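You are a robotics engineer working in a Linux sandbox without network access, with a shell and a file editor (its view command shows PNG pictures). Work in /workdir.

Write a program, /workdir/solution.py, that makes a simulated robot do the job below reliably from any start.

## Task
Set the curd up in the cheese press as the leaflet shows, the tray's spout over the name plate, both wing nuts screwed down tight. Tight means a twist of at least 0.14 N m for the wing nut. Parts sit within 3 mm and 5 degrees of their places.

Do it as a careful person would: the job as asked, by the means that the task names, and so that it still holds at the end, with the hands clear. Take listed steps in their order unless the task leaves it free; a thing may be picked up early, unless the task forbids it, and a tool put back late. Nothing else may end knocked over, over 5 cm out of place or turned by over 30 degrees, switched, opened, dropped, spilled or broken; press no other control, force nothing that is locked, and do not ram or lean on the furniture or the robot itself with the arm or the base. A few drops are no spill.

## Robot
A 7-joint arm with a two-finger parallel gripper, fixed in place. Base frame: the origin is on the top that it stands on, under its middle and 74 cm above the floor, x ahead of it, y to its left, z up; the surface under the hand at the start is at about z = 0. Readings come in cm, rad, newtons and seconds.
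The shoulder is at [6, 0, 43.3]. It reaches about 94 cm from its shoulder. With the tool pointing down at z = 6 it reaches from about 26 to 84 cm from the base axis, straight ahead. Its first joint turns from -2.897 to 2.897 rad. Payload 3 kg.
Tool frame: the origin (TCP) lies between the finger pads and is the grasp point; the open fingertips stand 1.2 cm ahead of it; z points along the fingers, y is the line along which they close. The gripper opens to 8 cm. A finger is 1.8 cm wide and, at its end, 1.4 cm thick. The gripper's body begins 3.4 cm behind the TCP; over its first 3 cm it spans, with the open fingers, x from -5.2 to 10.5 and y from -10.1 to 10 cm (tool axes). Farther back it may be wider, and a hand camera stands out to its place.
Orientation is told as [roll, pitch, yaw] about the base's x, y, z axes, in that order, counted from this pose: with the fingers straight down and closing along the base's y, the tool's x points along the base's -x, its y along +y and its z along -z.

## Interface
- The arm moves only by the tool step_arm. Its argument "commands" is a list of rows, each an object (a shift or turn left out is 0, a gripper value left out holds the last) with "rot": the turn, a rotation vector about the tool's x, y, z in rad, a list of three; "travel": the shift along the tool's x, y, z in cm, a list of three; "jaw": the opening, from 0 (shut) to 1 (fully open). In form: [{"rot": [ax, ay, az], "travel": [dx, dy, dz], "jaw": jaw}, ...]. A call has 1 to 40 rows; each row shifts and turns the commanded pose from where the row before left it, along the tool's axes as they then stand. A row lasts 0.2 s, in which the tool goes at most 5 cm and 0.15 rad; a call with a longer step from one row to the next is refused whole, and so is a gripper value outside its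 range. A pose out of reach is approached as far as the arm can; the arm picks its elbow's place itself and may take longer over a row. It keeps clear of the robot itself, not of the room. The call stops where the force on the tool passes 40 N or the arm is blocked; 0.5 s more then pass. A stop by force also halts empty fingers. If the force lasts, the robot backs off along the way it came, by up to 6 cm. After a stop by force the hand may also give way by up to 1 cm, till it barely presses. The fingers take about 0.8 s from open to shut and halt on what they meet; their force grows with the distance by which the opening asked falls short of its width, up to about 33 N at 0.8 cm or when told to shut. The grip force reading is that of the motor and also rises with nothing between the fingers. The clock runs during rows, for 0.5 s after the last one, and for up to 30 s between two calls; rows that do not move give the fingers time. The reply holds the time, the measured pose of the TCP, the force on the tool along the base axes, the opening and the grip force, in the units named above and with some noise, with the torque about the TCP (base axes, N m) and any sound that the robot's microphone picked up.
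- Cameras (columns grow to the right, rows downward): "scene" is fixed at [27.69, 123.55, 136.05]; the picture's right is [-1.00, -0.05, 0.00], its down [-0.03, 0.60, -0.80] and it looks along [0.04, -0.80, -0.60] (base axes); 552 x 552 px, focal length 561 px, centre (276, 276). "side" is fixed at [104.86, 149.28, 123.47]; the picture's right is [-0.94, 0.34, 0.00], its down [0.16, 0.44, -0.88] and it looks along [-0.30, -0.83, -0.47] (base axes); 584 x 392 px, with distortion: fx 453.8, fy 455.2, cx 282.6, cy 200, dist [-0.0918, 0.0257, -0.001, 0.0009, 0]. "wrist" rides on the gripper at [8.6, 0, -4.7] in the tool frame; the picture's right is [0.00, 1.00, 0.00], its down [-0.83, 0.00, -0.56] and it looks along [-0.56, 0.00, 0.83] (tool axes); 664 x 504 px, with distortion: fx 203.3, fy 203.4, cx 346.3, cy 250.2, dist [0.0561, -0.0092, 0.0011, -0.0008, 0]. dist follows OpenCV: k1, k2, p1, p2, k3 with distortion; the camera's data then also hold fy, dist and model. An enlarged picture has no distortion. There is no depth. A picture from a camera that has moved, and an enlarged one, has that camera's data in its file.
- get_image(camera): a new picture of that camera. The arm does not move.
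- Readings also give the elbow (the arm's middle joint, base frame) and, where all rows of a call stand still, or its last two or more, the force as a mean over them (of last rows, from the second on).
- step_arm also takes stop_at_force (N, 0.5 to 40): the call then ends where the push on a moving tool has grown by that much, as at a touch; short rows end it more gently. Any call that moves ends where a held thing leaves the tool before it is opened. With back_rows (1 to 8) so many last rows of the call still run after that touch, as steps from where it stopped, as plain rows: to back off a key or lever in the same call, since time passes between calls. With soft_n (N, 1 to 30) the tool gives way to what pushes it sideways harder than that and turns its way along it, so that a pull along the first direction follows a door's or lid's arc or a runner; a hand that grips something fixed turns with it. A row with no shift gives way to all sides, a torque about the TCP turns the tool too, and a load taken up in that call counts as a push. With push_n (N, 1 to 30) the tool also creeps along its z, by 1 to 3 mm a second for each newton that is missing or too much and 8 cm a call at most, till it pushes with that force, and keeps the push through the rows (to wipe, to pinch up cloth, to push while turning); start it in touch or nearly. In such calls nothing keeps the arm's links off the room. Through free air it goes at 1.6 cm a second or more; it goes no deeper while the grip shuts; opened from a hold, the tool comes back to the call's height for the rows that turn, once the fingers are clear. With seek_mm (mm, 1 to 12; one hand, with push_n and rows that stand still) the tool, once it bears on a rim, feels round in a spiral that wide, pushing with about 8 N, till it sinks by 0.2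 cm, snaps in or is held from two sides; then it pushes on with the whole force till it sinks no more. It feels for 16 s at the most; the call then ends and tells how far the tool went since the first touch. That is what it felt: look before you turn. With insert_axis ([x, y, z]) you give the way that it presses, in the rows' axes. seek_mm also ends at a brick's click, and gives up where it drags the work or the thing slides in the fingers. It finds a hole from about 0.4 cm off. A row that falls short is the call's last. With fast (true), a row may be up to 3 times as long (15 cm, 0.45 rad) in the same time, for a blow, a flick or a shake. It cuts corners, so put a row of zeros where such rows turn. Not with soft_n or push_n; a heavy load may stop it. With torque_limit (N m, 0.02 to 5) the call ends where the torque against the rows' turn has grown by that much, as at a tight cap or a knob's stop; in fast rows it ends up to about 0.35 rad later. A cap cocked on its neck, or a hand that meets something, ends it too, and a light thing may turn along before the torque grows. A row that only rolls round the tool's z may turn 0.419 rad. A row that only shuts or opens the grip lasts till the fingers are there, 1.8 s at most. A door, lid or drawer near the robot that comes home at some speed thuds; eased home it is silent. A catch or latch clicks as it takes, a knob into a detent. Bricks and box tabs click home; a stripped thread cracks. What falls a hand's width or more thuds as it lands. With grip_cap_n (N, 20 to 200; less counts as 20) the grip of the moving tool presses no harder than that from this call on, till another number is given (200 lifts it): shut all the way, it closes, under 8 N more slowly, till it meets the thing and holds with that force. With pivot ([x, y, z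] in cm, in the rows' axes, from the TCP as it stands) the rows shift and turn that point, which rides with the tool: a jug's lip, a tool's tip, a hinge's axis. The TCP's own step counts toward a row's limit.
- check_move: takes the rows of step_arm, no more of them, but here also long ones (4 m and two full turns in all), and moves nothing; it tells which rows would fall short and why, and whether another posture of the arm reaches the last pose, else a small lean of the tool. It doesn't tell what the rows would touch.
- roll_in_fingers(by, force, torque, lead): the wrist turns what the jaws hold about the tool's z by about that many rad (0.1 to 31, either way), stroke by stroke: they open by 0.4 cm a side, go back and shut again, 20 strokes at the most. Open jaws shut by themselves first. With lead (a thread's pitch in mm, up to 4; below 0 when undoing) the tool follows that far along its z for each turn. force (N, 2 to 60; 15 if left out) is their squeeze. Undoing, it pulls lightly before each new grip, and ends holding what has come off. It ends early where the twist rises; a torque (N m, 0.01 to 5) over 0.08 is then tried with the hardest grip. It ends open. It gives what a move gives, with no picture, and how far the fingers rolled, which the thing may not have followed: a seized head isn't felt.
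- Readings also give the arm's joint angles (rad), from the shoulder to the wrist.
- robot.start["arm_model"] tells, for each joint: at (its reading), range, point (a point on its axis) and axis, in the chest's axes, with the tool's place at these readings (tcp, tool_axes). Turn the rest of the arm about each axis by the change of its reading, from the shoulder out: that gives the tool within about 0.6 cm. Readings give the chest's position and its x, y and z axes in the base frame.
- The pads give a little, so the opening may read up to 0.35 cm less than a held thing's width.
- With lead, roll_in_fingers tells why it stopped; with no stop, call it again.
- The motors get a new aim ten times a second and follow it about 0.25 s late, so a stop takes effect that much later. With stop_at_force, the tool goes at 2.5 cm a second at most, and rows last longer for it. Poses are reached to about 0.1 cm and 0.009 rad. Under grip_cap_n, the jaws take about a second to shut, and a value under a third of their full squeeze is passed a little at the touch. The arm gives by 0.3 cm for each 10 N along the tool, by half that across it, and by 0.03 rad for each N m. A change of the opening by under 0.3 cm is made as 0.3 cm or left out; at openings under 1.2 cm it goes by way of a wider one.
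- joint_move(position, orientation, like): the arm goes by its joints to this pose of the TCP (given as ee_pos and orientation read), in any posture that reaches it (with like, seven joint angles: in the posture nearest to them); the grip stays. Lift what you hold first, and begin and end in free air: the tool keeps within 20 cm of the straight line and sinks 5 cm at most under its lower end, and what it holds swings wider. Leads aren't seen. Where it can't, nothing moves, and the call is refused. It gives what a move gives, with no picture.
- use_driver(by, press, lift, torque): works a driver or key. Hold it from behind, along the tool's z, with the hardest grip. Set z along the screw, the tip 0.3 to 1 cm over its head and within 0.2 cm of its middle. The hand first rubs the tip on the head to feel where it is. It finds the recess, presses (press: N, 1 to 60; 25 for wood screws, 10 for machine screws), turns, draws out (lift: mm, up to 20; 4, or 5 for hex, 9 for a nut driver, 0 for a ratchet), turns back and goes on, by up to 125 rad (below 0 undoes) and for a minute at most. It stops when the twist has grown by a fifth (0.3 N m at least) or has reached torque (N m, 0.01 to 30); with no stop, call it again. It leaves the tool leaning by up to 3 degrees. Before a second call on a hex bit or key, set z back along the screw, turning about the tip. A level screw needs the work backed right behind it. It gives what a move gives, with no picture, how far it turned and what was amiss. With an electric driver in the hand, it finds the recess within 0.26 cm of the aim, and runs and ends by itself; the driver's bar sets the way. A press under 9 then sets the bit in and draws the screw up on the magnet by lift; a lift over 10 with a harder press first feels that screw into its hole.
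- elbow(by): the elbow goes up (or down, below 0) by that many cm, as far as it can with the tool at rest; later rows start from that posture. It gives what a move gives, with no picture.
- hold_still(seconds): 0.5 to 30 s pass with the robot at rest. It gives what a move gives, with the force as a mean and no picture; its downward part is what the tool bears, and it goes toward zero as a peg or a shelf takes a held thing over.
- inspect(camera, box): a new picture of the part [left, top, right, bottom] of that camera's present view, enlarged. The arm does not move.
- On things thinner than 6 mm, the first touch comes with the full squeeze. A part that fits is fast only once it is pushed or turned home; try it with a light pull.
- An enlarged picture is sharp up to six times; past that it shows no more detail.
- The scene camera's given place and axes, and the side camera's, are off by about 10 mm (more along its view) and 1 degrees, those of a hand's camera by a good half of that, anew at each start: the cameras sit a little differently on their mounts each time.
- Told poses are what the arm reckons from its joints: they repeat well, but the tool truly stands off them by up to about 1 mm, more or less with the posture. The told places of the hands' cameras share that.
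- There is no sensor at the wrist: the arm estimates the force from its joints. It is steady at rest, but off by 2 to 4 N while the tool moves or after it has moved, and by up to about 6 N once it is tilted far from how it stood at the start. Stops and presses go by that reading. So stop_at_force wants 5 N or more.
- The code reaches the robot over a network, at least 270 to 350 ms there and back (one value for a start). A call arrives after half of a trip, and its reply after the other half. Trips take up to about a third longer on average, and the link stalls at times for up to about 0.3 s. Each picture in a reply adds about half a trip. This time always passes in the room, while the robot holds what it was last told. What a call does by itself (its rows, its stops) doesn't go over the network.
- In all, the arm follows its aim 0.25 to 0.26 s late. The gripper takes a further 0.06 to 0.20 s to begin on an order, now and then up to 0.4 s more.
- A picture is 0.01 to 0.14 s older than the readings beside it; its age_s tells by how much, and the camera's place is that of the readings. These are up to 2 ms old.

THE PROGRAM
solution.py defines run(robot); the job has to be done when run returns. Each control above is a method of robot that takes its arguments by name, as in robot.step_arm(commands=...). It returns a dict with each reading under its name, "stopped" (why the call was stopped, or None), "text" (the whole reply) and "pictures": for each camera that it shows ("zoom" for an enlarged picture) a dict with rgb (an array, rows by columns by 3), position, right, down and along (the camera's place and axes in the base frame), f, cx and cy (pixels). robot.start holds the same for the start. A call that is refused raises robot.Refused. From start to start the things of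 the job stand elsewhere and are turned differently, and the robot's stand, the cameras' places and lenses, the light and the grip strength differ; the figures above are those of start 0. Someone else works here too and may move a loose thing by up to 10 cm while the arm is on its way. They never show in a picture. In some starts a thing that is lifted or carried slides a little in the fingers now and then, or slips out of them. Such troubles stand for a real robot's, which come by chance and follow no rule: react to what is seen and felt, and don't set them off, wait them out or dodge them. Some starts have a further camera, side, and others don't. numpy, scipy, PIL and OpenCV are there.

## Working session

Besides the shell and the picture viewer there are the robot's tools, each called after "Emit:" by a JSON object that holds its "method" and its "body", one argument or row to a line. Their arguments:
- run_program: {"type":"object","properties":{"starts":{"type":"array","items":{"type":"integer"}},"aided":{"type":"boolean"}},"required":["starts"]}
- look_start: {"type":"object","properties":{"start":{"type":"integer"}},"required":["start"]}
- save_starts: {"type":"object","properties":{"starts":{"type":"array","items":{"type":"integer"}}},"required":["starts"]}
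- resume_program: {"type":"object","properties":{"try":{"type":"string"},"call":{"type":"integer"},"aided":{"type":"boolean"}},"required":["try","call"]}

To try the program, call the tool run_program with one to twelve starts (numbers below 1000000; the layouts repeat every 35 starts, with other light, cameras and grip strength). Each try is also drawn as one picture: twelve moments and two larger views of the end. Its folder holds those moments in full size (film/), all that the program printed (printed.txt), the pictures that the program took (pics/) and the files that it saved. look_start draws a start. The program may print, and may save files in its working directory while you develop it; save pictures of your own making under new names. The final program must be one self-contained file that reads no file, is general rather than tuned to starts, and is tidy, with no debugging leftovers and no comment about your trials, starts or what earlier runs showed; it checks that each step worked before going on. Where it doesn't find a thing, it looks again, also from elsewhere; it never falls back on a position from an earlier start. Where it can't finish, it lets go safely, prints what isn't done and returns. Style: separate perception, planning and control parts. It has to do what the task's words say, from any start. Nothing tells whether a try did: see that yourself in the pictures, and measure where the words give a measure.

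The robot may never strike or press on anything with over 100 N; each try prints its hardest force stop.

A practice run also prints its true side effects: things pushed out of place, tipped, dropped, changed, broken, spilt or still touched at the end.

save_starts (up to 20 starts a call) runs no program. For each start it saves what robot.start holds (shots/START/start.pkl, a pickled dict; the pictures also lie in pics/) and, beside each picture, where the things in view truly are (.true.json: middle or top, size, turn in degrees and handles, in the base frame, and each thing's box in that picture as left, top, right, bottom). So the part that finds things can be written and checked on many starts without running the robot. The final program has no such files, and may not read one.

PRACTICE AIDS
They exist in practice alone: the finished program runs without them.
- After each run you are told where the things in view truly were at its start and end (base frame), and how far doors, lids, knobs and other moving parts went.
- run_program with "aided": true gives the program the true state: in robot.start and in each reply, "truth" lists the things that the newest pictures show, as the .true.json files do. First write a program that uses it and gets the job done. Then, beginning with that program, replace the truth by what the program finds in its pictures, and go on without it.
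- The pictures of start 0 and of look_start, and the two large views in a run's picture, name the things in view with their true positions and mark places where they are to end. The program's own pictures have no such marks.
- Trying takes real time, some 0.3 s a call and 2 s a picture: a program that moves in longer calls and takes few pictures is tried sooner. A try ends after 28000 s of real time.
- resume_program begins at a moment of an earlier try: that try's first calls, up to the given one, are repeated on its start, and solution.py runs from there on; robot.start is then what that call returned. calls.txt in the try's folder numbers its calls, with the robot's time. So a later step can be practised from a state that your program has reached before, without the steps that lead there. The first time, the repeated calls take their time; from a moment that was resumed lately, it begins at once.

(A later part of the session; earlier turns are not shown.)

```bash
cd /workdir && cat src/f_plan*
```

```text
# ======================================================================================
# Planning: where to look from, how to take a part and where to put it
# ======================================================================================

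HAND_POINTS = surface_points(hand_solids(), 1.1)
FINGER_POINTS = surface_points(finger_solids(0.0)[3:], 0.45)
EASY = 6.0
STEEPEST = np.cos(66 * DEG)
STARTING_TURN = 112 * DEG


def finger_points(opening):
    right = FINGER_POINTS + Y * opening / 2
    return np.vstack([right, right * (1, -1, 1)])


def carried(poses, points):
    """The points, given in the tool's axes, at each of the tool's poses."""
    places, frames = np.array([p.p for p in poses]), np.array([p.R for p in poses])
    return points @ frames.transpose(0, 2, 1) + places[:, None]


def crowding(room):
    """The cost of having only so many cm of room."""
    return np.where(room > 0.1, 0.3 / np.clip(room, 0.1, 1.5) - 0.2, np.inf)


def alike(part):
    """Poses at which the part would look the same; round parts are taken by steps."""
    pose = part.pose
    if not part.kind.turns and abs(pose.axis[2]) < 0.9999:
        level = unit(np.cross(Z, pose.axis))
        pose = Pose(pose.p, np.array([np.cross(level, pose.axis), level, pose.axis]).T)
    ends = [pose] + [pose @ Pose(2 * part.shape.middle, turn(Y * np.pi))] * part.kind.reversible
    return [end @ Pose(R=R) for end in ends for R in yaws(part.kind.turns or 24)]


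def pinches(part):
    """Grips that suit a part just as it lies, for when none of its own can be had."""
    points = part.pose(surface_points(part.shape.solids, 0.07 * part.shape.reach)) - part.middle
    found = []
    for heading, tilt, roll in itertools.product(range(0, 360, 15), (-25, 0, 25, 45), (-15, 0, 15)):
        R = tool_axes(heading * DEG, tilt * DEG) @ turn(X * roll * DEG)
        local = points @ R
        for x, depth in itertools.product((-0.7, 0, 0.7), (0.4, 0.8, 1.2, 1.6)):
            q = local + (x, 0, depth)
            inset = np.minimum(0.85 - np.abs(q[:, 0]), np.minimum(q[:, 2] + 0.45, 1.15 - q[:, 2]))
            touched, firm = q[inset > 0], q[inset > 0.2]
            if len(firm) < 8:
                continue
            ends = [firm[s * firm[:, 1] > (s * firm[:, 1]).max() - 0.1].mean(0) for s in SIDES]
            width, skew = np.ptp(touched[:, 1]), angle(ends[1] - ends[0], Y)
            edgy = width - np.ptp(firm[:, 1])
            centre = (touched[:, 1].max() + touched[:, 1].min()) / 2
            passing = np.abs(q[np.abs(q[:, 0]) < 1.1, 1] - centre).max() - width / 2
            if 0.3 < width < 7.4 and skew < 0.4 and edgy < 0.3 and passing < 0.45:
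                tool = Pose(part.middle - R @ (x, -centre, depth), R)
                found.append(Grip(part.pose.inv() @ tool, width,
                                  3 * skew + 3 * edgy + abs(x) + depth, False))
    return found


def tip_grips(nut):
    """Level grips across the wing tips of a lying nut, which rests on its hub and one tip."""
    along, corners = unit(nut.pose.axis * (1, 1, 0)), nut.corners
    across = corners @ np.cross(Z, along)
    tips, found = corners[[across.argmin(), across.argmax()]], []
    for flip, tilt, gap in itertools.product((0, np.pi), range(-25, 66, 5), (0.09, 0.2)):
        R = tool_axes(np.arctan2(along[1], along[0]) + flip, tilt * DEG)
        level = corners[:, 2].min() + gap - (FINGER_POINTS @ R[2]).min()
        places = np.r_[tips.mean(0)[:2], level] + np.arange(-1, 1, 0.04)[:, None] * along
        x, _, z = np.abs((tips - places[:, None]) @ R - 0.36 * Z).T
        inset = np.minimum(np.minimum(0.89 - x, 0.83 - z), (1.48 - x - z) * 0.7).min(0)
        if inset.max() > 0.12:
            found.append(Grip(nut.pose.inv() @ Pose(places[inset.argmax()], R), np.ptp(across),
                              12 * max(0.0, 0.3 - inset.max()), False))
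    return found


def turned_about(place, pose, by):
    """The pose, turned about the upright line through a place."""
    return Pose(place, turn(Z * by)) @ pose.shifted(-place)


def seat_of(step, press):
    return press.pose @ Pose([step.side * POST_X, 0, step.kind.seat])


def sits_in_place(step, part, press):
    """Whether a part, as it was seen, sits on its seat."""
    kind, seat = step.kind, seat_of(step, press)
    off = part.pose.p - seat.p
    low, high = (-1.0, 0.6) if kind is NUT_KIND else (-0.5, 0.5)
    if kind in (TRAY_KIND, CROSSBAR_KIND) and (
            max(np.sum(R * part.pose.R) for R in seat.R @ yaws(kind.turns)) < 1 + 2 * np.cos(5 * DEG)):
        return False
    lean = 10 if step.side else 6 if kind in (BLOCK_KIND, CROSSBAR_KIND) else 4.5
    return (np.linalg.norm(off[:2]) < (0.3 if kind.soft else 0.4) and low < off[2] < high
            and angle(part.pose.axis, Z) < lean * DEG)


@dataclasses.dataclass
class Choice:
    """A pose for the tool with its cost, and the pose that the part then has."""
    cost: float = np.inf
    tool: Pose = None
    part: Pose = None
    grip: Grip = None


@dataclasses.dataclass
class Transfer:
    """A way to take a part and put it down: on its seat, or on the board to be taken anew."""
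    cost: float = np.inf
    pick: Choice = None
    put: Choice = None
    to_seat: bool = False

    def __bool__(self):
        return self.pick is not None


def cheapest(choices, further_cost, limit=np.inf):
    """The choice that costs least once further_cost is added, if any costs under limit."""
    choices, found = sorted(choices, key=lambda choice: choice.cost), Choice()
    for k in range(0, len(choices), 48):
        batch = [c for c in choices[k:k + 48] if c.cost < min(limit, found.cost - 0.15)]
        if not batch:
            break
        for choice, extra in zip(batch, further_cost([c.tool for c in batch])):
            if choice.cost + extra < min(limit, found.cost):
                found = dataclasses.replace(choice, cost=choice.cost + extra)
    return found


def summed(*costs):
    """A cost of poses that asks each later cost only for the poses still possible."""
    def total(poses):
        sums = np.zeros(len(poses))
        for cost in costs:
            possible = np.flatnonzero(np.isfinite(sums))
            if len(possible):
                sums[possible] += cost([poses[i] for i in possible])
        return sums
    return total


class Planner:
    def __init__(self, kinematics, scene):
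        self.kinematics, self.scene = kinematics, scene
        self.unreached = []

    def posture_cost(self, poses):
        joints, cost = self.kinematics.solve(poses)
        balls = self.kinematics.link_balls(joints)
        room = np.min([balls[..., 2] - self.scene.ground.under(balls).clip(0, 5)]
                      + [body.distance(balls) for body in [self.scene.press, *self.scene.leaflets]],
                      axis=(0, 2))
        for other in self.unreached:
            apart = np.abs([p.twist_from(other) for p in poses]) / (2, 2, 2, 0.2, 0.2, 0.2)
            cost[apart.max(1) < 1] = np.inf
        return cost + crowding(0.5 * (room - LINK_RADIUS - 0.5))

    def way_out(self, tool):
        """Straight up within the fingers' plane; along the fingers where the stand overhangs."""
        column = tool(finger_points(6.0))[:, None] + np.arange(0, 12, 3)[:, None] * Z
        if self.scene.stand.distance(column).min() < 0.7:
            return -tool.axis
        return unit(Z - tool.R[:, 1] * tool.R[2, 1])

    def hand_cost(self, bodies, held=()):
        """The cost of tool poses among some bodies, for fingers that close round what is held."""
        scene = self.scene
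        for_fingers = scene.standing.with_bodies(bodies)
        for_hand = for_fingers.with_bodies([scene.stand, *held])

        def cost(opening, width):
            def fingers(poses):
                points = carried(poses, finger_points(opening))
                shut = for_fingers.gaps(carried(poses, finger_points(width)))[0]
                room = np.minimum(for_fingers.clearance(points), scene.stand.distance(points).min(1))
                return crowding(room * (shut > 0.03)) + in_cloth(points)

            def hand(poses):
                points = carried(poses, HAND_POINTS)
                return crowding(for_hand.clearance(points) - 0.35) + in_cloth(points)

            return summed(fingers, hand, self.posture_cost)

        def in_cloth(points):
            return (scene.cloth.under(points) - points[..., 2]).max(1).clip(0) ** 2

        return cost

    def viewpoint(self, points, distance, now, slant=0.0, earlier=(), towards=None):
        """A tool pose from which the camera sees the points, slant away from straight down.

        Its line of sight differs from the earlier ones, and is near towards if that is given.
        """
        target, choices = points.mean(0), []
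        azimuth = self.kinematics.polar(Pose(target))[0]
        for yaw, tilt, aside in itertools.product(range(-90, 181, 30), (-15, 0, 12, 24), (8, 20, 32)):
            R = tool_axes(azimuth + yaw * DEG, tilt * DEG)
            sight = R @ turn(Y * -aside * DEG) @ Z
            cost = (4 * (angle(sight, -Z) - slant) ** 2
                    + sum(4 * max(0, 0.7 - angle(sight, other)) for other in earlier)
                    + (0 if towards is None else 6 * angle(sight, towards) ** 2)
                    + 0.12 * np.linalg.norm(rotvec(R @ now.R.T)))
            for scale in (1.0, 1.25, 1.6):
                place = target - scale * distance * sight - R @ CAMERA_IN_TOOL.p
                choices.append(Choice(cost + 1.5 * (scale - 1), Pose(place, R)))
        relief = self.scene.everything()
        hand = np.vstack([HAND_POINTS[::2], finger_points(FULL_OPENING)[::2]])
        screens = [body for body in self.scene.screens + self.scene.loose
                   if np.linalg.norm(body.middle - target) > 2]

        def room(poses):
            return np.where(relief.gaps(carried(poses, hand))[-1] > 2.5, 0, np.inf)

        def hidden(poses):
            eyes = np.repeat(carried(poses, CAMERA_IN_TOOL.p[None]), len(points), 1).reshape(-1, 3)
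            covered = [body.hides(np.tile(points, (len(poses), 1)), eyes) for body in screens]
            return 4 * np.any(covered, axis=0).reshape(len(poses), -1).mean(1)

        return cheapest(choices, summed(room, hidden, self.posture_cost)).tool

    def keeps_clear(self, opening, held, over):
        """A test of whether the hand, and what it holds, passes so far over everything."""
        points = np.vstack([HAND_POINTS[::2], finger_points(opening)[::3]]
                           + ([held.pose(held.shape.skin)] if held else []))
        relief = self.scene.everything()
        return lambda poses: all((relief.gaps(carried(poses[k:k + 20], points))[-1] > over).all()
                                 for k in range(0, len(poses), 20))

    def route(self, start, end, opening, held=None):
        """The lowest arch from start to end that keeps clear of everything."""
        clear = self.keeps_clear(opening, held, 1.0)
        for height in np.arange(min(start.p[2], end.p[2]), 48, 2.5):
            poses = arched(self.kinematics, start, end, height)
            fine = [p for a, b in zip([start] + poses, poses) for p in straight(a, b, 1.5, 0.12)]
            if clear([p for p in fine if all(np.abs(p.twist_from(q)) @ (1, 1, 0, 10, 10, 10) > 0.6
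                                             for q in (start, end))]):
                break
        return poses

    def insertion(self, step, grip, cost=None, limit=np.inf):
        """The best pose in which to let a part go over its seat."""
        kind, seat = step.kind, seat_of(step, self.scene.press)
        cost = cost or self.hand_cost(self.scene.loose)
        count = kind.turns if kind in (TRAY_KIND, CROSSBAR_KIND) else 24
        choices = [Choice(1.2 * drop, pose @ grip.tool, pose, grip)
                   for drop in {0, kind.drop / 2, kind.drop} for R in yaws(count)
                   for pose in [seat @ Pose(drop * Z, R)]]
        costs = [cost(grip.release, grip.width)]
        if kind is NUT_KIND:
            costs.append(lambda poses: self.posture_cost(
                [turned_about(seat.p, pose, -STARTING_TURN) for pose in poses]))
        return cheapest(choices, summed(*costs), limit)

    def free_spots(self, part, relief):
        """Some places on the board with room for the part, the roomiest and handiest first."""
        spots = self.scene.board.pose(np.mgrid[-30:31:2.0, -16:13:2.0, BOARD_TOP:2].reshape(3, -1).T)
        radii = np.arange(0.0, 13, 0.75)
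        rise = relief.under(spots[:, None, None] + radii[:, None, None] * yaws(32)[:, 0]) - BOARD_TOP
        flat, free = (np.where(blocked.any(2), radii[:, None].T, 13).min(1)
                      for blocked in (np.abs(rise) > 0.2, rise > 0.2))
        radius = np.linalg.norm(spots[:, :2] - self.kinematics.shoulder[:2], axis=1)
        merit = (free + np.minimum(flat, 5) - 0.25 * np.abs(radius - 47)
                 - 0.04 * np.linalg.norm(spots - part.middle, axis=1))
        long = part.kind is CROSSBAR_KIND
        chosen = []
        for k in np.argsort(-merit):
            if (flat[k] > (2 if long else min(part.shape.reach, 6) + 0.7)
                    and all(np.linalg.norm(spots[k] - other) > 5 for other in chosen)):
                chosen.append(spots[k])
        return chosen[:12 if long else 4]

    def putting_aside(self, part, bodies):
        """A planner of where to let a part go on the board: upright, or in some attitude."""
        relief = self.scene.standing.with_bodies([self.scene.stand, *bodies])
        spots, cost = self.free_spots(part, relief), self.hand_cost(bodies)
        outline = part.shape.skin[::3] * 1.05

        def attitudes_for(grip):
            closing, most = grip.tool.R[:, 1], part.kind.settles * DEG
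            for base in (np.eye(3), swing(closing, unit(closing * (1, 1, 0)))):
                for lean in np.unique(np.linspace(-most, most, 9)):
                    R = turn(base @ closing * lean) @ base
                    if angle(R[:, 2], Z) <= most + 0.01:
                        yield 1.5 * (angle(R[:, 2], Z) / max(most, 0.1)) ** 2, R

        def plan(grip, attitude=None, limit=np.inf):
            choices = []
            for price, R in attitudes_for(grip) if attitude is None else [(0.0, attitude)]:
                if (R @ grip.tool.R)[2, 2] > -STEEPEST or price > limit:
                    continue
                height = 0.06 - (part.shape.corners @ R[2]).min()
                poses = [Pose(spot + height * Z, yaw) @ Pose(R=R) for spot in spots
                         for yaw in self.scene.board.pose.R @ yaws(12)]
                levels = relief.under(carried(poses, outline)) if poses else []
                choices += [Choice(price + 0.1 * (k // 12), pose @ grip.tool, pose, grip)
                            for k, (pose, level) in enumerate(zip(poses, levels))
                            if level.max() < BOARD_TOP + 0.2 and level.mean() > 0.9 * BOARD_TOP]
            return cheapest(choices, cost(grip.release, grip.width), limit)

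        return plan

    def best_transfer(self, part, grips, poses, putting, limit=np.inf):
        """The transfer with the grip that serves both taking and putting best."""
        options = []
        for grip in grips:
            frames = [(pose, pose.R @ grip.tool.R) for pose in poses]
            choices = [Choice(grip.cost + 0.6 * (1 + R[2, 2]) + 5 * R[2, 1] ** 2,
                              pose @ grip.tool, pose, grip)
                       for pose, R in frames if R[2, 2] < -STEEPEST and abs(R[2, 1]) < 0.45]
            options += [choices] * bool(choices)
        cost, found = self.hand_cost(self.scene.others(part), [part]), Transfer()
        for choices in sorted(options, key=lambda choices: min(c.cost for c in choices)):
            grip, room = choices[0].grip, min(limit, found.cost - 0.2)
            pick = cheapest(choices, cost(grip.opening, grip.width), room)
            put = putting(pick, room - pick.cost) if pick.tool else Choice()
            if put.tool:
                found = Transfer(pick.cost + put.cost, pick, put)
        return found

    def direct(self, part, step):
        cost = self.hand_cost(self.scene.others(part))
        found = self.best_transfer(part, [g for g in part.kind.grips if g.final], alike(part),
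                                   lambda pick, limit: self.insertion(step, pick.grip, cost, limit))
        return dataclasses.replace(found, to_seat=True)

    def relocation(self, part, easy, limit=np.inf):
        """The transfer that brings a part to a free spot: upright if it can, else as it lies."""
        plan = self.putting_aside(part, self.scene.others(part))

        def upright(pick, most):
            return plan(pick.grip, None, most)

        def as_it_lies(pick, most):
            return plan(pick.grip, pick.part.R, most)

        found = self.best_transfer(part, part.kind.grips, alike(part), upright, limit)
        if part.kind is NUT_KIND and abs(part.pose.axis[2]) < 0.6:
            found = self.best_transfer(part, tip_grips(part), [part.pose], upright,
                                       min(limit, found.cost)) or found
        if found.cost > easy:
            found = self.best_transfer(part, part.kind.grips, alike(part), as_it_lies,
                                       min(limit, found.cost) - 3.5) or found
        if not found and limit == np.inf:
            found = self.best_transfer(part, pinches(part), [part.pose], as_it_lies)
        return found

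    def transfer(self, part, step, moves=0):
        """How to take a part: straight to its seat, or first to a spot where it lies better.

        The more moves it has had already, the more awkward a grip may be.
        """
        easy, direct = EASY * (1 + moves), self.direct(part, step)
        if direct.cost < easy:
            return direct
        return self.relocation(part, easy, direct.cost - 3) or direct
```

```bash
cd /workdir && cat src/g_control*
```

```text
# ======================================================================================
# Control: moving the arm and taking pictures
# ======================================================================================

CREEP, GENTLE = 0.14, 0.45
MAX_ROWS, LEG = 40, 14


class Setback(Exception):
    """Something went otherwise than planned, and the step has to be begun anew."""


class GiveUp(Exception):
    """The job cannot be finished."""


class Arm:
    def __init__(self, robot):
        self.robot = robot
        self.lens = robot.start["pictures"]["wrist"]
        self.mount = CAMERA_IN_TOOL
        self._read(robot.start)

    def _read(self, reply):
        lean = Rotation.from_euler("xyz", reply["orientation"]).as_matrix()
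        self.tool = Pose(reply["ee_pos"], lean @ FINGERS_DOWN)
        self.width, self.joints = reply["width"], np.array(reply["joint angles"])
        self.force, self.torque = np.array(reply["contact_force"]), np.array(reply["ft_torque"])
        self.grip_force = reply["gripper_force"]
        return reply.get("stopped")

    def rows(self, poses, step=4.5):
        rows, here = [], self.tool
        for pose in poses:
            for there in straight(here, pose, step, 0.14):
                rows.append({"rot": rotvec(here.R.T @ there.R).tolist(),
                             "travel": here.local(there.p).tolist()})
                here = there
        return rows

    def send(self, rows, **options):
        """Runs the rows; tells why the arm stopped, if it did."""
        for batch in np.array_split(rows, -(-len(rows) // MAX_ROWS)):
            stopped = self._read(self.robot.step_arm(commands=list(batch), **options))
            if stopped:
                return stopped
        return None

    def follow(self, poses, step=4.5, **options):
        """Moves through the poses, and goes on after a false alarm about the grip."""
        stopped = self.send(self.rows(poses, step), **options)
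        if stopped and "left the tool" in stopped and self.grips_something():
            rest = poses[int(np.argmin([self.miss(pose) for pose in poses])):]
            stopped = self.send(self.rows(rest, step), **options)
        return stopped

    def grips_something(self, least_width=0.0):
        """Whether the jaws bear on a thing, at once or after a pause."""
        for pause in (1.5, 0):
            if self.width > max(0.08, least_width) and self.grip_force > 1.0:
                return True
            if pause:
                self.wait(pause)
        return False

    def miss(self, pose):
        """How far the tool is off a pose, with a turn counted by what it does 8 cm away."""
        twist = pose.twist_from(self.tool)
        return max(np.linalg.norm(twist[:3]), 8 * np.linalg.norm(twist[3:]))

    def settle(self, pose, within=0.045):
        for _ in range(4):
            if self.miss(pose) < within:
                break
            if self.follow([pose], 2.0):
                raise Setback("the hand met something")

    def feel(self, pose, step, force):
        """Moves straight to a pose; tells whether a touch ended the move."""
        return self.follow([pose], step, stop_at_force=force)

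    def roll(self, by, pace, jaws=None, **options):
        """Rolls about the tool's z by so many rad a row, first setting the jaws if told to."""
        count = int(np.ceil(abs(by) / pace))
        first = [] if jaws is None else [{"jaw": jaws / FULL_OPENING}]
        return self.send(first + [{"rot": [0, 0, by / max(count, 1)]}] * count + [{}], **options)

    def reaches(self, poses):
        reply = self.robot.check_move(commands=self.rows(poses, 12.0)[:MAX_ROWS])
        return "fall short" not in reply["text"]

    def take_posture(self, joints):
        """Goes to other joint angles for the tool's present pose; tells whether it could."""
        lean = Rotation.from_matrix(self.tool.R @ FINGERS_DOWN).as_euler("xyz")
        try:
            self._read(self.robot.joint_move(position=self.tool.p.tolist(),
                                             orientation=lean.tolist(), like=joints.tolist()))
        except self.robot.Refused:
            return False
        return True

    def raise_elbow(self):
        self._read(self.robot.elbow(by=20))

    def wait(self, seconds):
        self._read(self.robot.hold_still(seconds=seconds))

    def set_jaws(self, *widths):
        """Takes the jaws through some widths, and on to the last if a stop halts them."""
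        rows = [{"jaw": float(np.clip(width / FULL_OPENING, 0, 1))} for width in widths] + [{}]
        if self.send(rows):
            self.send(rows[-2:])

    def seek_down(self):
        """Pressing lightly downward, feels round in a small spiral till the hand sinks."""
        self.send([{}, {}], push_n=5, seek_mm=3, insert_axis=(-self.tool.R[2]).tolist())

    def view(self, points=None, most=6.0):
        """A picture of the hand's camera, enlarged to the points if there are any."""
        if points is None:
            picture = self.robot.get_image(camera="wrist")["pictures"]["wrist"]
        else:
            whole = View(self.lens, np.zeros(3), self.width)
            whole.eye = self.tool @ self.mount
            pixels = whole.project(points).clip(0, whole.size)
            low, high = pixels.min(0), pixels.max(0)
            size = whole.size / np.clip(min(whole.size / np.maximum(high - low, 1)), 1, most)
            corner = np.clip((low + high - size) / 2, 0, whole.size - size)
            frame = [float(v) for v in (*corner, *(corner + size))]
            picture = self.robot.inspect(camera="wrist", box=frame)["pictures"]["zoom"]
        return View(picture, self.tool.p, self.width, self.mount)


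def around(place, radius):
    return place + radius * np.vstack([np.eye(3), -np.eye(3)])


def padded(body, margin):
    """The body's corners, moved out from its middle by a margin."""
    return body.corners + margin * unit(body.corners - body.middle)


class Rover:
    """Takes the hand about the scene, clear of what is known to stand there, and looks."""

    def __init__(self, robot):
        self.arm, self.kinematics = Arm(robot), Kinematics(robot.start)
        self.scene = self.planner = self.held = None
        self.grip_width = 0.0
        self.grey = np.zeros(3)

    def travel(self, target):
        if target is None:
            raise Setback("no free pose was found for the hand")
        for _ in range(3):
            if self.go_along(self.planner.route(self.arm.tool, target, self.arm.width, self.held)):
                return
        self.planner.unreached.append(target)
        raise Setback("the arm fell short of a pose")

    def go_along(self, route):
        """Follows a route leg by leg; where the arm falls short, backs off and tells False."""
        arm, way = self.arm, [self.arm.tool] + route
        for leg in np.array_split(np.arange(1, len(way)), -(-len(route) // LEG)):
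            self.mend_posture()
            if arm.follow([way[k] for k in leg]):
                self.check_hold()
                raise Setback("the hand was stopped on its way")
            if arm.miss(way[leg[-1]]) > 0.5:
                reached = int(np.argmin([arm.miss(pose) for pose in way[:leg[-1] + 1]]))
                arm.follow(way[max(reached - 4, 0):max(reached, 1)][::-1])
                return False
        if self.mend_posture():
            arm.settle(way[-1], 0.1)
        return True

    def mend_posture(self):
        """Brings back an elbow that has drifted aside; tells whether the arm had to move."""
        arm, kinematics = self.arm, self.kinematics
        (ideal,), (strain,) = kinematics.solve([arm.tool])
        if np.abs(arm.joints - ideal).max() < 0.35:
            return False
        clear = self.planner.keeps_clear(arm.width, self.held, 2.5)
        if (np.isfinite(strain) and clear(kinematics.sweep(arm.joints, ideal))
                and arm.take_posture(ideal)):
            return True
        if kinematics.elbow_height(ideal) - kinematics.elbow_height(arm.joints) > 0.5:
            arm.raise_elbow()
            return True
        return False

    def still_holds(self):
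        if self.held and not self.arm.grips_something(0.6 * self.grip_width):
            self.held = None
        return self.held is not None

    def check_hold(self):
        if self.held and not self.still_holds():
            raise Setback("the part has slipped from the fingers")

    def look(self, points=None, most=6.0):
        view = self.arm.view(points, most)
        if self.scene:
            screens = self.scene.screens + self.scene.loose
            if self.held:
                screens.append(self.held.placed(view.tool @ self.held.pose))
            view.balance(self.scene.board, screens, self.grey)
            self.grey = view.grey
        return view

    def look_from(self, points, distance, frame=None, **wishes):
        """Goes to a viewpoint for the points and takes a picture of them, or of a frame."""
        self.travel(self.planner.viewpoint(points, distance, self.arm.tool, **wishes))
        return self.look(points if frame is None else frame)

    def overview(self, azimuth):
        radial = turn(Z * azimuth)[:, 0]
        pose = Pose(np.r_[self.kinematics.shoulder[:2], 48] + 43 * radial,
                    tool_axes(azimuth, 15 * DEG))
        if self.scene:
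            self.travel(pose)
        else:
            self.arm.follow(arched(self.kinematics, self.arm.tool, pose, 40))
        return self.look()

    def calibrate(self):
        """(support, pose) of the camera on the hand: from a wide picture, then from close-ups."""
        arm = self.arm
        arm.set_jaws(FULL_OPENING)
        arm.mount = CAMERA_IN_TOOL
        arm.mount = camera_mount([self.look(arm.tool([(0, -8, 0), (0, 8, 0)]), 1.3)] * 2, 1.5)[1]
        fingers = [Body(open_fingers_shape([side]), arm.tool) for side in SIDES]
        return camera_mount([self.look(padded(finger, 0.8), 5.5) for finger in fingers], 0.4)

    def find_press(self):
        """Looks round for the press, and sets the scene up by it."""
        ahead, mount = self.kinematics.polar(self.arm.tool)[0], (0.0, None)
        for tries, aside in enumerate((0, 35, -35, 70, -70, 15, -15)):
            overview = self.overview(np.clip(ahead + aside * DEG, -2.2, 2.2))
            if mount[0] < 0.8:
                mount = best([mount, self.calibrate()])
            self.arm.mount = mount[1] or CAMERA_IN_TOOL
            overview.eye = overview.tool @ self.arm.mount
            score, press = best(press_near(overview, place) for place in press_candidates(overview))
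            if press:
                score, press = press_near(self.look(padded(press, 5)), press.pose.p)
            if score > SURE and mount[0] > 0.8 - 0.07 * tries:
                break
        else:
            raise GiveUp("the press was not found")
        if press.pose.local(np.zeros(3))[1] > 0:
            press = press.turned(turn(Z * np.pi))
        self.set_scene(press, overview)
        self.check_name_plate(overview)
        return overview

    def set_scene(self, press, overview):
        self.scene = Scene(press)
        self.planner = Planner(self.kinematics, self.scene)
        overview.balance(self.scene.board, self.scene.screens, self.grey)
        self.grey = overview.grey
        self.scene.note_surroundings(overview, [])

    def check_name_plate(self, overview):
        """Makes sure of the side on which the name plate is, and turns the scene if need be."""
        press, yellow = self.scene.press, np.zeros(2)
        for side, slant in itertools.product(SIDES, (0.5,)):
            sight = unit(press.pose.R @ (0, -side * np.tan(slant), -1))
            view = self.look_from(press.pose([(x, 0, z) for x in (-12, 12) for z in (2, 18)]), 30,
                                  padded(press, 3), slant=slant, towards=sight)
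            score, press = refit(press, [view], (0.6, 0.25), slack(1, 0.05, 0.1, 3))
            yellow = np.maximum(yellow, name_plate_sides(press, view))
            if abs(yellow[0] - yellow[1]) > 0.08:
                break
        if yellow[1] > yellow[0]:
            self.set_scene(press.turned(turn(Z * np.pi)), overview)
        else:
            self.scene.press = press

    def measure_press(self):
        """Fixes the press's pose from two sides; seeks it afresh if it has been moved."""
        scene, views, sights = self.scene, [], []
        points = scene.press.pose([(x, y, 5) for x in (-8, 8) for y in (-6, 6)])
        for _ in range(2):
            views.append(self.look_from(points, 27, padded(scene.press, 2.5), slant=0.35,
                                        earlier=sights))
            sights.append(unit(points.mean(0) - views[-1].eye.p))
        leeway = slack(1, 0.05, 0.1, 3)
        score, press = refit(scene.press, views, (0.8, 0.4, 0.15), leeway, scene.stack, 0.4)
        if score < 0.35:
            view = self.look_from(points, 40, padded(scene.press, 12))
            score, press = best(press_near(view, place) for place in press_candidates(view))
            if score < 0.3:
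                raise Setback("the press is not where it was")
            if press.pose.R[:, 0] @ scene.press.pose.R[:, 0] < 0:
                press = press.turned(turn(Z * np.pi))
        scene.press = press
        scene.update()

    def survey(self, overview=None, spread=1.0, slant=0.0):
        """Pictures the board and the table round it tile by tile, and notes what lies there."""
        scene, views = self.scene, []
        for x, y in ((-26, -14), (-26, 10), (0, 10), (26, 10), (26, -14), (0, -14)):
            centre = np.array([x * spread, y * spread, 1])
            inner, frame = (scene.board.pose([centre + (a * wide, b * 0.88 * wide, 0)
                                              for a in SIDES for b in SIDES])
                            for wide in (8, 17 * spread))
            try:
                views.append(self.look_from(inner, 38, frame, slant=slant))
            except Setback as setback:
                print("A tile was left out:", setback)
        if overview:
            scene.note_surroundings(overview, views)
        scene.note_loose_parts(views)

    def examine(self, rough):
        """A close look from two sides at a part noted earlier: (the part, the views)."""
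        scene, kind = self.scene, rough.kind
        screens = scene.screens + scene.others(rough)
        part, views, sights = rough, [], []
        for _ in range(3):
            views.append(self.look_from(
                around(part.middle + 0.3 * Z, min(0.5 * kind.shape.reach, 0.6 * kind.shape.middle[2])),
                15 + 1.3 * kind.shape.reach, padded(part, 2.0), slant=0.45, earlier=sights))
            sights.append(unit(part.middle - views[-1].eye.p))
            score, found = locate(kind, part.middle, views[-2:], scene.ground, screens, len(views) > 1)
            if score < 0.5 * SURE:
                break
            part = found
            if len(views) > 1 and all(likeness(part, [view], screens, give=0.15) > 0.9 * SURE
                                      for view in views[-2:]):
                scene.loose = scene.others(rough) + [part]
                return part, views[-2:]
        scene.false_leads.append(rough)
        scene.loose = scene.others(rough)
        raise Setback(f"the {kind.name} is not where it was noted")
```

```bash
cd /workdir && cat src/h_job* src/h_screw*
```

```text
# ======================================================================================
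# Control: handling the parts
# ======================================================================================

HOVER_GAP = 2.2
SOFT_SQUEEZE = 0.85
NUDGES = [(0, 0), (0, 0), (0.17, 0), (-0.17, 0), (0, 0.17), (0, -0.17), (0.33, 0), (-0.33, 0)]


class Handler(Rover):
    def hover_over(self, part, tool, opening):
        """The pose from which the fingers go straight to a grip, with their tips over the part."""
        out = self.planner.way_out(tool)
        depth = (part.corners @ out).max() - (tool(finger_points(opening)) @ out).min()
        return self.kinematics.within_span(tool.shifted(out * max(depth + 2, 4)), 0, FULL_STRETCH)

    def pick_up(self, kind, pick, views):
        """Takes a part as planned; tells False if a last look showed it lying otherwise."""
        arm, scene, grip = self.arm, self.scene, pick.grip
        part = Part(kind, pick.part)
        others = scene.others(part)
        hover = self.hover_over(part, pick.tool, grip.opening)
        arm.set_jaws(grip.opening)
        self.travel(hover)
        if not arm.reaches([pick.tool]):
            self.planner.unreached.append(pick.tool)
            return False
        view, screens = self.look(padded(part, 1.5)), scene.screens + others
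        seen = sharpened(part, [view, *views], scene.ground, screens, 0.25)[1]
        seen = fit(seen, [view], narrowing(0.2), slack(0.2, 0.01, 0.1, 1), screens)
        if likeness(seen, [view], screens, 0.4) < 0.6 * SURE:
            raise Setback(f"the {part.kind.name} has gone from under the hand")
        shift = (seen.pose @ grip.tool).twist_from(pick.tool)
        if abs(shift[2]) > 0.25 or np.linalg.norm(shift[:2]) > 0.5 or angle(seen.pose.axis,
                                                                            part.pose.axis) > 0.14:
            scene.loose = others + [seen]
            views.append(view)
            return False
        shift *= (1, 1, 0, 0, 0, 1)
        tool, hover = pick.tool.nudged(shift), hover.nudged(shift)
        arm.settle(hover, 0.1)
        out = unit(hover.p - tool.p)
        touched = arm.feel(tool.shifted(0.6 * out), GENTLE, 7) or arm.feel(tool, CREEP, 6)
        if touched and (arm.tool.p - tool.p) @ out > 0.3:
            arm.follow([hover], 1.0)
            self.planner.unreached.append(pick.tool)
            raise Setback(f"the fingers met something on their way to the {part.kind.name}")
        if not self.close_on(kind, grip.width):
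            arm.set_jaws(grip.opening)
            arm.follow([hover], 1.0)
            raise Setback(f"the fingers did not close on the {kind.name} as they should")
        scene.loose, self.held = others, part.placed(grip.tool.inv())
        if kind.soft and abs(grip.tool.R[1, 1]) > 0.9:
            self.held.shape = Squashed(kind.shape, (arm.width + 0.05) / grip.width)
        if arm.feel(tool.shifted(out), GENTLE, 15) or arm.follow([hover], 1.2):
            self.let_go(grip)
            raise Setback(f"the {kind.name} was not lifted")
        self.look_in_hand()
        return True

    def close_on(self, kind, width):
        """Shuts the fingers on a part; tells whether they hold what they should.

        A soft part gets a single order, as the jaws begin each order with a hard push.
        """
        arm = self.arm
        if kind.soft:
            arm.send([{"jaw": (width - SOFT_SQUEEZE) / FULL_OPENING}, {}, {}, {}])
        else:
            arm.set_jaws(0.0)
        self.grip_width = arm.width
        return arm.grip_force > 2 if kind.soft else -0.45 < arm.width - width < 0.35

    def look_in_hand(self, beside=np.zeros((0, 3))):
        """Notes how the held part sits between the pads now, and gives the view."""
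        self.check_hold()
        expected = self.held.placed(self.arm.tool @ self.held.pose)
        view = self.look(np.vstack([padded(expected, 1.0), beside]))
        score, part = in_hand(expected.placed(view.tool @ self.held.pose), view)
        if score > 0.3:
            self.held = part.placed(view.tool.inv() @ part.pose)
        return view

    @property
    def grip(self):
        squash = SOFT_SQUEEZE * self.held.kind.soft
        return Grip(self.held.pose.inv(), self.arm.width + squash, 0.0, True)

    def let_go(self, grip):
        """Opens the fingers and draws them away; gives the part as it was when let go."""
        arm = self.arm
        part = self.held.placed(arm.tool @ self.held.pose)
        arm.set_jaws(grip.release)
        self.held = None
        arm.follow([self.hover_over(part, arm.tool, grip.release)], 1.2)
        return part

    def put_aside(self, upright):
        """Sets the held part down on a free spot of the board."""
        arm, grip = self.arm, self.grip
        part = self.held.placed(arm.tool @ self.held.pose)
        plan = self.planner.putting_aside(part, self.scene.loose)
        put = plan(grip) if upright else Choice()
        put = put if put.tool else plan(grip, part.pose.R)
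        self.travel(put.tool and put.tool.shifted(3 * Z))
        self.look_in_hand()
        lowest = (put.tool @ self.held.pose)(part.shape.corners)[:, 2].min()
        tool = put.tool.shifted(Z * max(BOARD_TOP + 0.06 - lowest, -0.1))
        arm.feel(tool.shifted(0.7 * Z), GENTLE, 6) or arm.feel(tool, CREEP, 6)
        part = self.let_go(grip)
        self.scene.loose.append(part)
        return part

    def guide_for(self, step):
        """The body by which a step's part is lined up, and how far a fit may move it."""
        scene = self.scene
        top = scene.press.pose @ Pose([step.side * POST_X, 0, POST_TOP])
        if step.side or step.kind is CROSSBAR_KIND:
            return Body(POST_TIP if step.side else POST_PAIR, top), slack(0.2, 0.015, 0.1, 0.15)
        below = {FOLLOWER_KIND: MOULD_KIND, BLOCK_KIND: FOLLOWER_KIND}.get(step.kind)
        if below:
            return next(p for p in scene.stack if p.kind is below), slack(0.2, 0.03, 0.3, 1)
        return scene.press, slack(0.1, 0.02, 0.05, 0.4)

    def sight_seat(self, step):
        """With the part in hand over its seat, measures both; gives the seat's pose."""
        guide, leeway = self.guide_for(step)
        seat = seat_of(step, self.scene.press)
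        view = self.look_in_hand(padded(guide, 0.7) if guide.shape is not POST_TIP
                                 else around(guide.pose.p - 0.7 * Z, 1.3))
        screens = [self.held.placed(view.tool @ self.held.pose)] + [
            body for body in self.scene.stack if body.shape is not guide.shape]
        shifts = [0 * X] + [0.2 * R[0] for R in yaws(6)] * (guide.shape in (POST_TIP, POST_PAIR))
        score, seen = best(refit(guide.placed(guide.pose.shifted(shift)), [view], (0.4, 0.15),
                                 leeway, screens, 0.15) for shift in shifts)
        if score < 0.2:
            raise Setback("the seat is not seen where it was")
        if guide.shape is PRESS:
            self.scene.press = seen
        return Pose(np.r_[seen.pose.p[:2], seat.p[2]],
                    seen.pose.R if guide.shape in (PRESS, POST_PAIR) else seat.R)

    def squared_to(self, seat):
        """The tool's pose that has the held part upright on a seat, turned as little as may be."""
        kind, R = self.held.kind, self.arm.tool.R @ self.held.pose.R
        if kind in (TRAY_KIND, CROSSBAR_KIND):
            R = max(seat.R @ yaws(kind.turns), key=lambda other: np.sum(other * R))
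        return Pose(seat.p, swing(R[:, 2], Z) @ R) @ self.held.pose.inv()

    def insert(self, step):
        """Brings the held part down its guide onto its seat, and lets it go."""
        for _ in range(3):
            put = self.planner.insertion(step, self.grip)
            if not put.tool:
                break
            if self.seat_from(step, put):
                return self.let_go(self.grip)
            self.planner.unreached.append(put.tool)
        raise Setback(f"the {step.kind.name} does not go onto its seat")

    def seat_from(self, step, put):
        """Tries to seat the held part with the hand as planned; tells whether it sits."""
        arm, kind = self.arm, step.kind
        entry, drop = kind.entry - kind.seat, put.part.p[2] - seat_of(step, self.scene.press).p[2]
        to_lookout = Z * (entry + HOVER_GAP)
        if kind is CROSSBAR_KIND:
            to_lookout = to_lookout - 5.0 * self.scene.press.pose.R[:, 1]
        self.travel(put.tool.shifted(to_lookout - drop * Z))
        for tries, nudge in enumerate(NUDGES):
            tool = self.squared_to(self.sight_seat(step))
            if arm.miss(tool.shifted(to_lookout)) > 0.35:
                arm.settle(tool.shifted(to_lookout), 0.1)
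                tool = self.squared_to(self.sight_seat(step))
            across = unit(tool.R[:, 1] * (1, 1, 0))
            aim = tool.shifted(nudge[0] * np.cross(Z, across) + nudge[1] * across)
            arm.settle(aim.shifted(Z * to_lookout[2]), 0.5)
            if self.lower(aim, entry, drop) and (kind is not NUT_KIND or self.start_thread()):
                return True
            height = arm.tool.p[2] - tool.p[2]
            arm.follow([arm.tool.shifted(Z * (to_lookout[2] - height))], 1.0)
            arm.settle(tool.shifted(to_lookout), 0.3)
            if tries and height > entry + 0.8:
                break
        return False

    def lower(self, tool, entry, drop):
        """Lowers the hand to drop over a pose, past a guide's entry; tells if it got there."""
        arm, kind = self.arm, self.held.kind
        enough = drop + kind.proud

        def height():
            return arm.tool.p[2] - tool.p[2]

        def sink(goal, step, force):
            """A touch that comes twice at one height is real, and the way past it is felt for."""
            while height() > enough or goal < drop:
                before = height()
                if before < goal or not arm.feel(arm.tool.shifted((goal - before) * Z), step, force):
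                    break
                if height() < enough or not self.still_holds():
                    return False
                if height() > before - 0.08:
                    if height() > kind.seeks_below:
                        return False
                    arm.seek_down()
                    if height() > before - 0.25 or height() < enough:
                        return False
            return True

        def level():
            """A crossbar that rests on a post swings between the pads, with no force to tell."""
            if kind is CROSSBAR_KIND:
                self.look_in_hand()
            return kind is not CROSSBAR_KIND or angle(arm.tool.R @ self.held.pose.axis, Z) < 2 * DEG

        if not arm.feel(tool.shifted((entry + 0.6) * Z), GENTLE, 6):
            arm.settle(tool.shifted((entry + 0.6) * Z))
            if entry - drop < 1.3 or (sink(entry - 0.6, CREEP, 6) and level()
                                      and sink(drop + 0.6, GENTLE, 8)):
                sink(drop - 0.08, CREEP, 6)
        self.check_hold()
        return height() < enough

    def start_thread(self):
        """Turns the held nut on the post's tip, and tells whether a light pull finds it fast."""
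        arm, nut = self.arm, self.arm.tool(self.held.pose.p)
        arm.follow([turned_about(nut, arm.tool, -by) for by in np.linspace(0, STARTING_TURN, 15)[1:]],
                   push_n=5, torque_limit=0.7)
        fast = arm.feel(arm.tool.shifted(0.6 * Z), CREEP, 7)
        return bool(fast) and self.still_holds()

    def look_at_seat(self, step, rotation):
        """(likeness, part, views) for what shows on a step's seat, from two sides."""
        scene, kind = self.scene, step.kind
        ideal = Part(kind, Pose(seat_of(step, scene.press).p, swing(rotation[:, 2], Z) @ rotation))
        views, sights = [], []
        for _ in range(2):
            views.append(self.look_from(
                around(ideal.middle + kind.shape.middle[2] * Z, 0.4), 12 + 1.2 * kind.shape.reach,
                padded(ideal, 1.2), slant=0.5, earlier=sights))
            sights.append(unit(ideal.middle - views[-1].eye.p))
        starts = [ideal.placed(ideal.pose.shifted(rise * Z)) for rise in (0, 0.3, 1.2)]
        if kind is NUT_KIND:
            starts = [ideal.placed(ideal.pose.shifted(rise * Z)).turned(R)
                      for rise in (0, -0.5) for R in yaws(8, np.pi)]
        _, seen = best(refit(start, views, (0.5, 0.25, 0.12), slack(0.3, 0.2, 3, 8), scene.screens, 0.2)
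                       for start in starts)
        if kind is TRAY_KIND:
            seen = by_its_spout(seen, views, scene.screens)[1]
        return likeness(seen, views, scene.screens, 0.2, give=0.1), seen, views

    def check_seat(self, step, rotation, least=0.25):
        """Notes the part that shows on a seat as seated, or as loose; gives it and the views."""
        score, part, views = self.look_at_seat(step, rotation)
        if score < least:
            raise Setback(f"no {step.kind.name} is seen on its seat")
        if sits_in_place(step, part, self.scene.press):
            self.scene.note_seated(step, part)
        else:
            self.scene.loose = self.scene.others(part) + [part]
        return part, views


# ======================================================================================
# Control: screwing the wing nuts down
# ======================================================================================

STROKE, WING_LAG = 210 * DEG, 40 * DEG
ROUND_HUB, CLEAR_OF_WINGS, OVER_NUT = 1.95, 5.2, 1.85
NEAR_WASHER = WASHER_KIND.seat + 0.5 + 0.27
FAST, SLOW, INCH = 0.41, 0.08, 0.035
# The twist is read to about 0.15 N m, so the aim lies well over the 0.14 N m that is asked.
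TIGHT = 0.55
BEARING = 5.0


class Screwer(Handler):
    """Turns a nut half a turn a stroke: the pads stand loosely round its hub and push its wings."""

    def nut_on(self, step):
        return Part(NUT_KIND, self.scene.press.pose @ self.scene.seated[step])

    def stroke_pose(self, nut, left):
        """The tool on a nut, with so much of the stroke still before it."""
        kinematics = self.kinematics
        yaw = (kinematics.polar(nut.pose)[0] - (kinematics.low[6] + kinematics.high[6]) / 2
               - STROKE / 2 + left)
        return Pose(nut.pose.p + OVER_NUT * Z, tool_axes(yaw))

    def stroke_left(self, nut):
        left = heading(self.arm.tool.R) - heading(self.stroke_pose(nut, 0).R)
        return (left + 1) % (2 * np.pi) - 1

    def measure_nut(self, step):
        """With the open fingers round a nut, looks at it from both ends of a stroke."""
        arm, nut, views = self.arm, self.nut_on(step), []
        for left in sorted((0.0, STROKE), key=lambda left: abs(left - self.stroke_left(nut))):
            arm.roll(self.stroke_left(nut) - left, FAST, CLEAR_OF_WINGS)
            views.append(self.look(padded(nut, 0.9)))
        score, seen = best(refit(nut.turned(R), views, (0.4,), slack(0.3, 0.3, 0.3, 15), (), 0.4)
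                           for R in yaws(8, np.pi))
        if score < 0.4:
            raise Setback("the wing nut is not seen on its post")
        self.scene.note_seated(step, seen)

    def reach_round_nut(self, step):
        tool = self.stroke_pose(self.nut_on(step), 0.0)
        self.arm.set_jaws(CLEAR_OF_WINGS)
        self.travel(tool.shifted(3 * Z))
        if self.arm.feel(tool, GENTLE, 7):
            raise Setback("the fingers met something beside the wing nut")
        self.measure_nut(step)

    def stroke(self, step, pace):
        """One stroke; tells whether it ended with the nut tight.

        Wings that resist force the pads apart, so the grip force tells a real twist from noise.
        """
        arm, nut = self.arm, self.nut_on(step)
        wings = heading(nut.pose.R) - heading(self.stroke_pose(nut, 0).R)
        to_turn = (wings - WING_LAG - 0.2) % np.pi + 0.2
        left = min(to_turn + WING_LAG, STROKE)
        arm.roll(self.stroke_left(nut) - left, FAST, CLEAR_OF_WINGS)
        arm.settle(self.stroke_pose(nut, left), 0.09)
        idle, jaws, tight = arm.torque[2], ROUND_HUB, False
        for _ in range(20):
            bearing = arm.grip_force > BEARING and jaws is None
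            arm.roll(INCH if bearing else left, pace, jaws, torque_limit=0.3 if pace < FAST else 0.6)
            left, jaws = self.stroke_left(nut), None
            tight = arm.grip_force > 2 * BEARING and arm.torque[2] - idle > TIGHT
            if tight or left < (-0.2 if arm.grip_force > BEARING else 0.05):
                break
        arm.set_jaws(CLEAR_OF_WINGS)
        turned = max(0.0, to_turn - left)
        self.scene.seated[step] = self.scene.press.pose.inv() @ Pose(
            nut.pose.p - Z * turned / (2 * np.pi) * THREAD_PITCH, turn(-Z * turned) @ nut.pose.R)
        return tight

    def leave_nut(self):
        self.arm.set_jaws(CLEAR_OF_WINGS)
        self.arm.follow([self.arm.tool.shifted(4 * Z)], 1.5)

    def run_down(self, step):
        """Spins a nut down till it is about to bear on its washer."""
        self.reach_round_nut(step)
        while self.scene.seated[step].p[2] > NEAR_WASHER:
            before = self.scene.seated[step].p[2]
            for _ in range(5):
                if self.scene.seated[step].p[2] > NEAR_WASHER and self.stroke(step, FAST):
                    return self.leave_nut()
            expected = self.scene.seated[step].p[2]
            self.measure_nut(step)
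            if before - expected > 0.2 > 2 * (before - self.scene.seated[step].p[2]):
                raise Setback("the wing nut does not follow the thread")
        return self.leave_nut()

    def tighten(self, step):
        self.reach_round_nut(step)
        if not any(self.stroke(step, SLOW) for _ in range(12)):
            raise Setback("the wing nut does not come tight")
        self.measure_nut(step)
        self.leave_nut()
```

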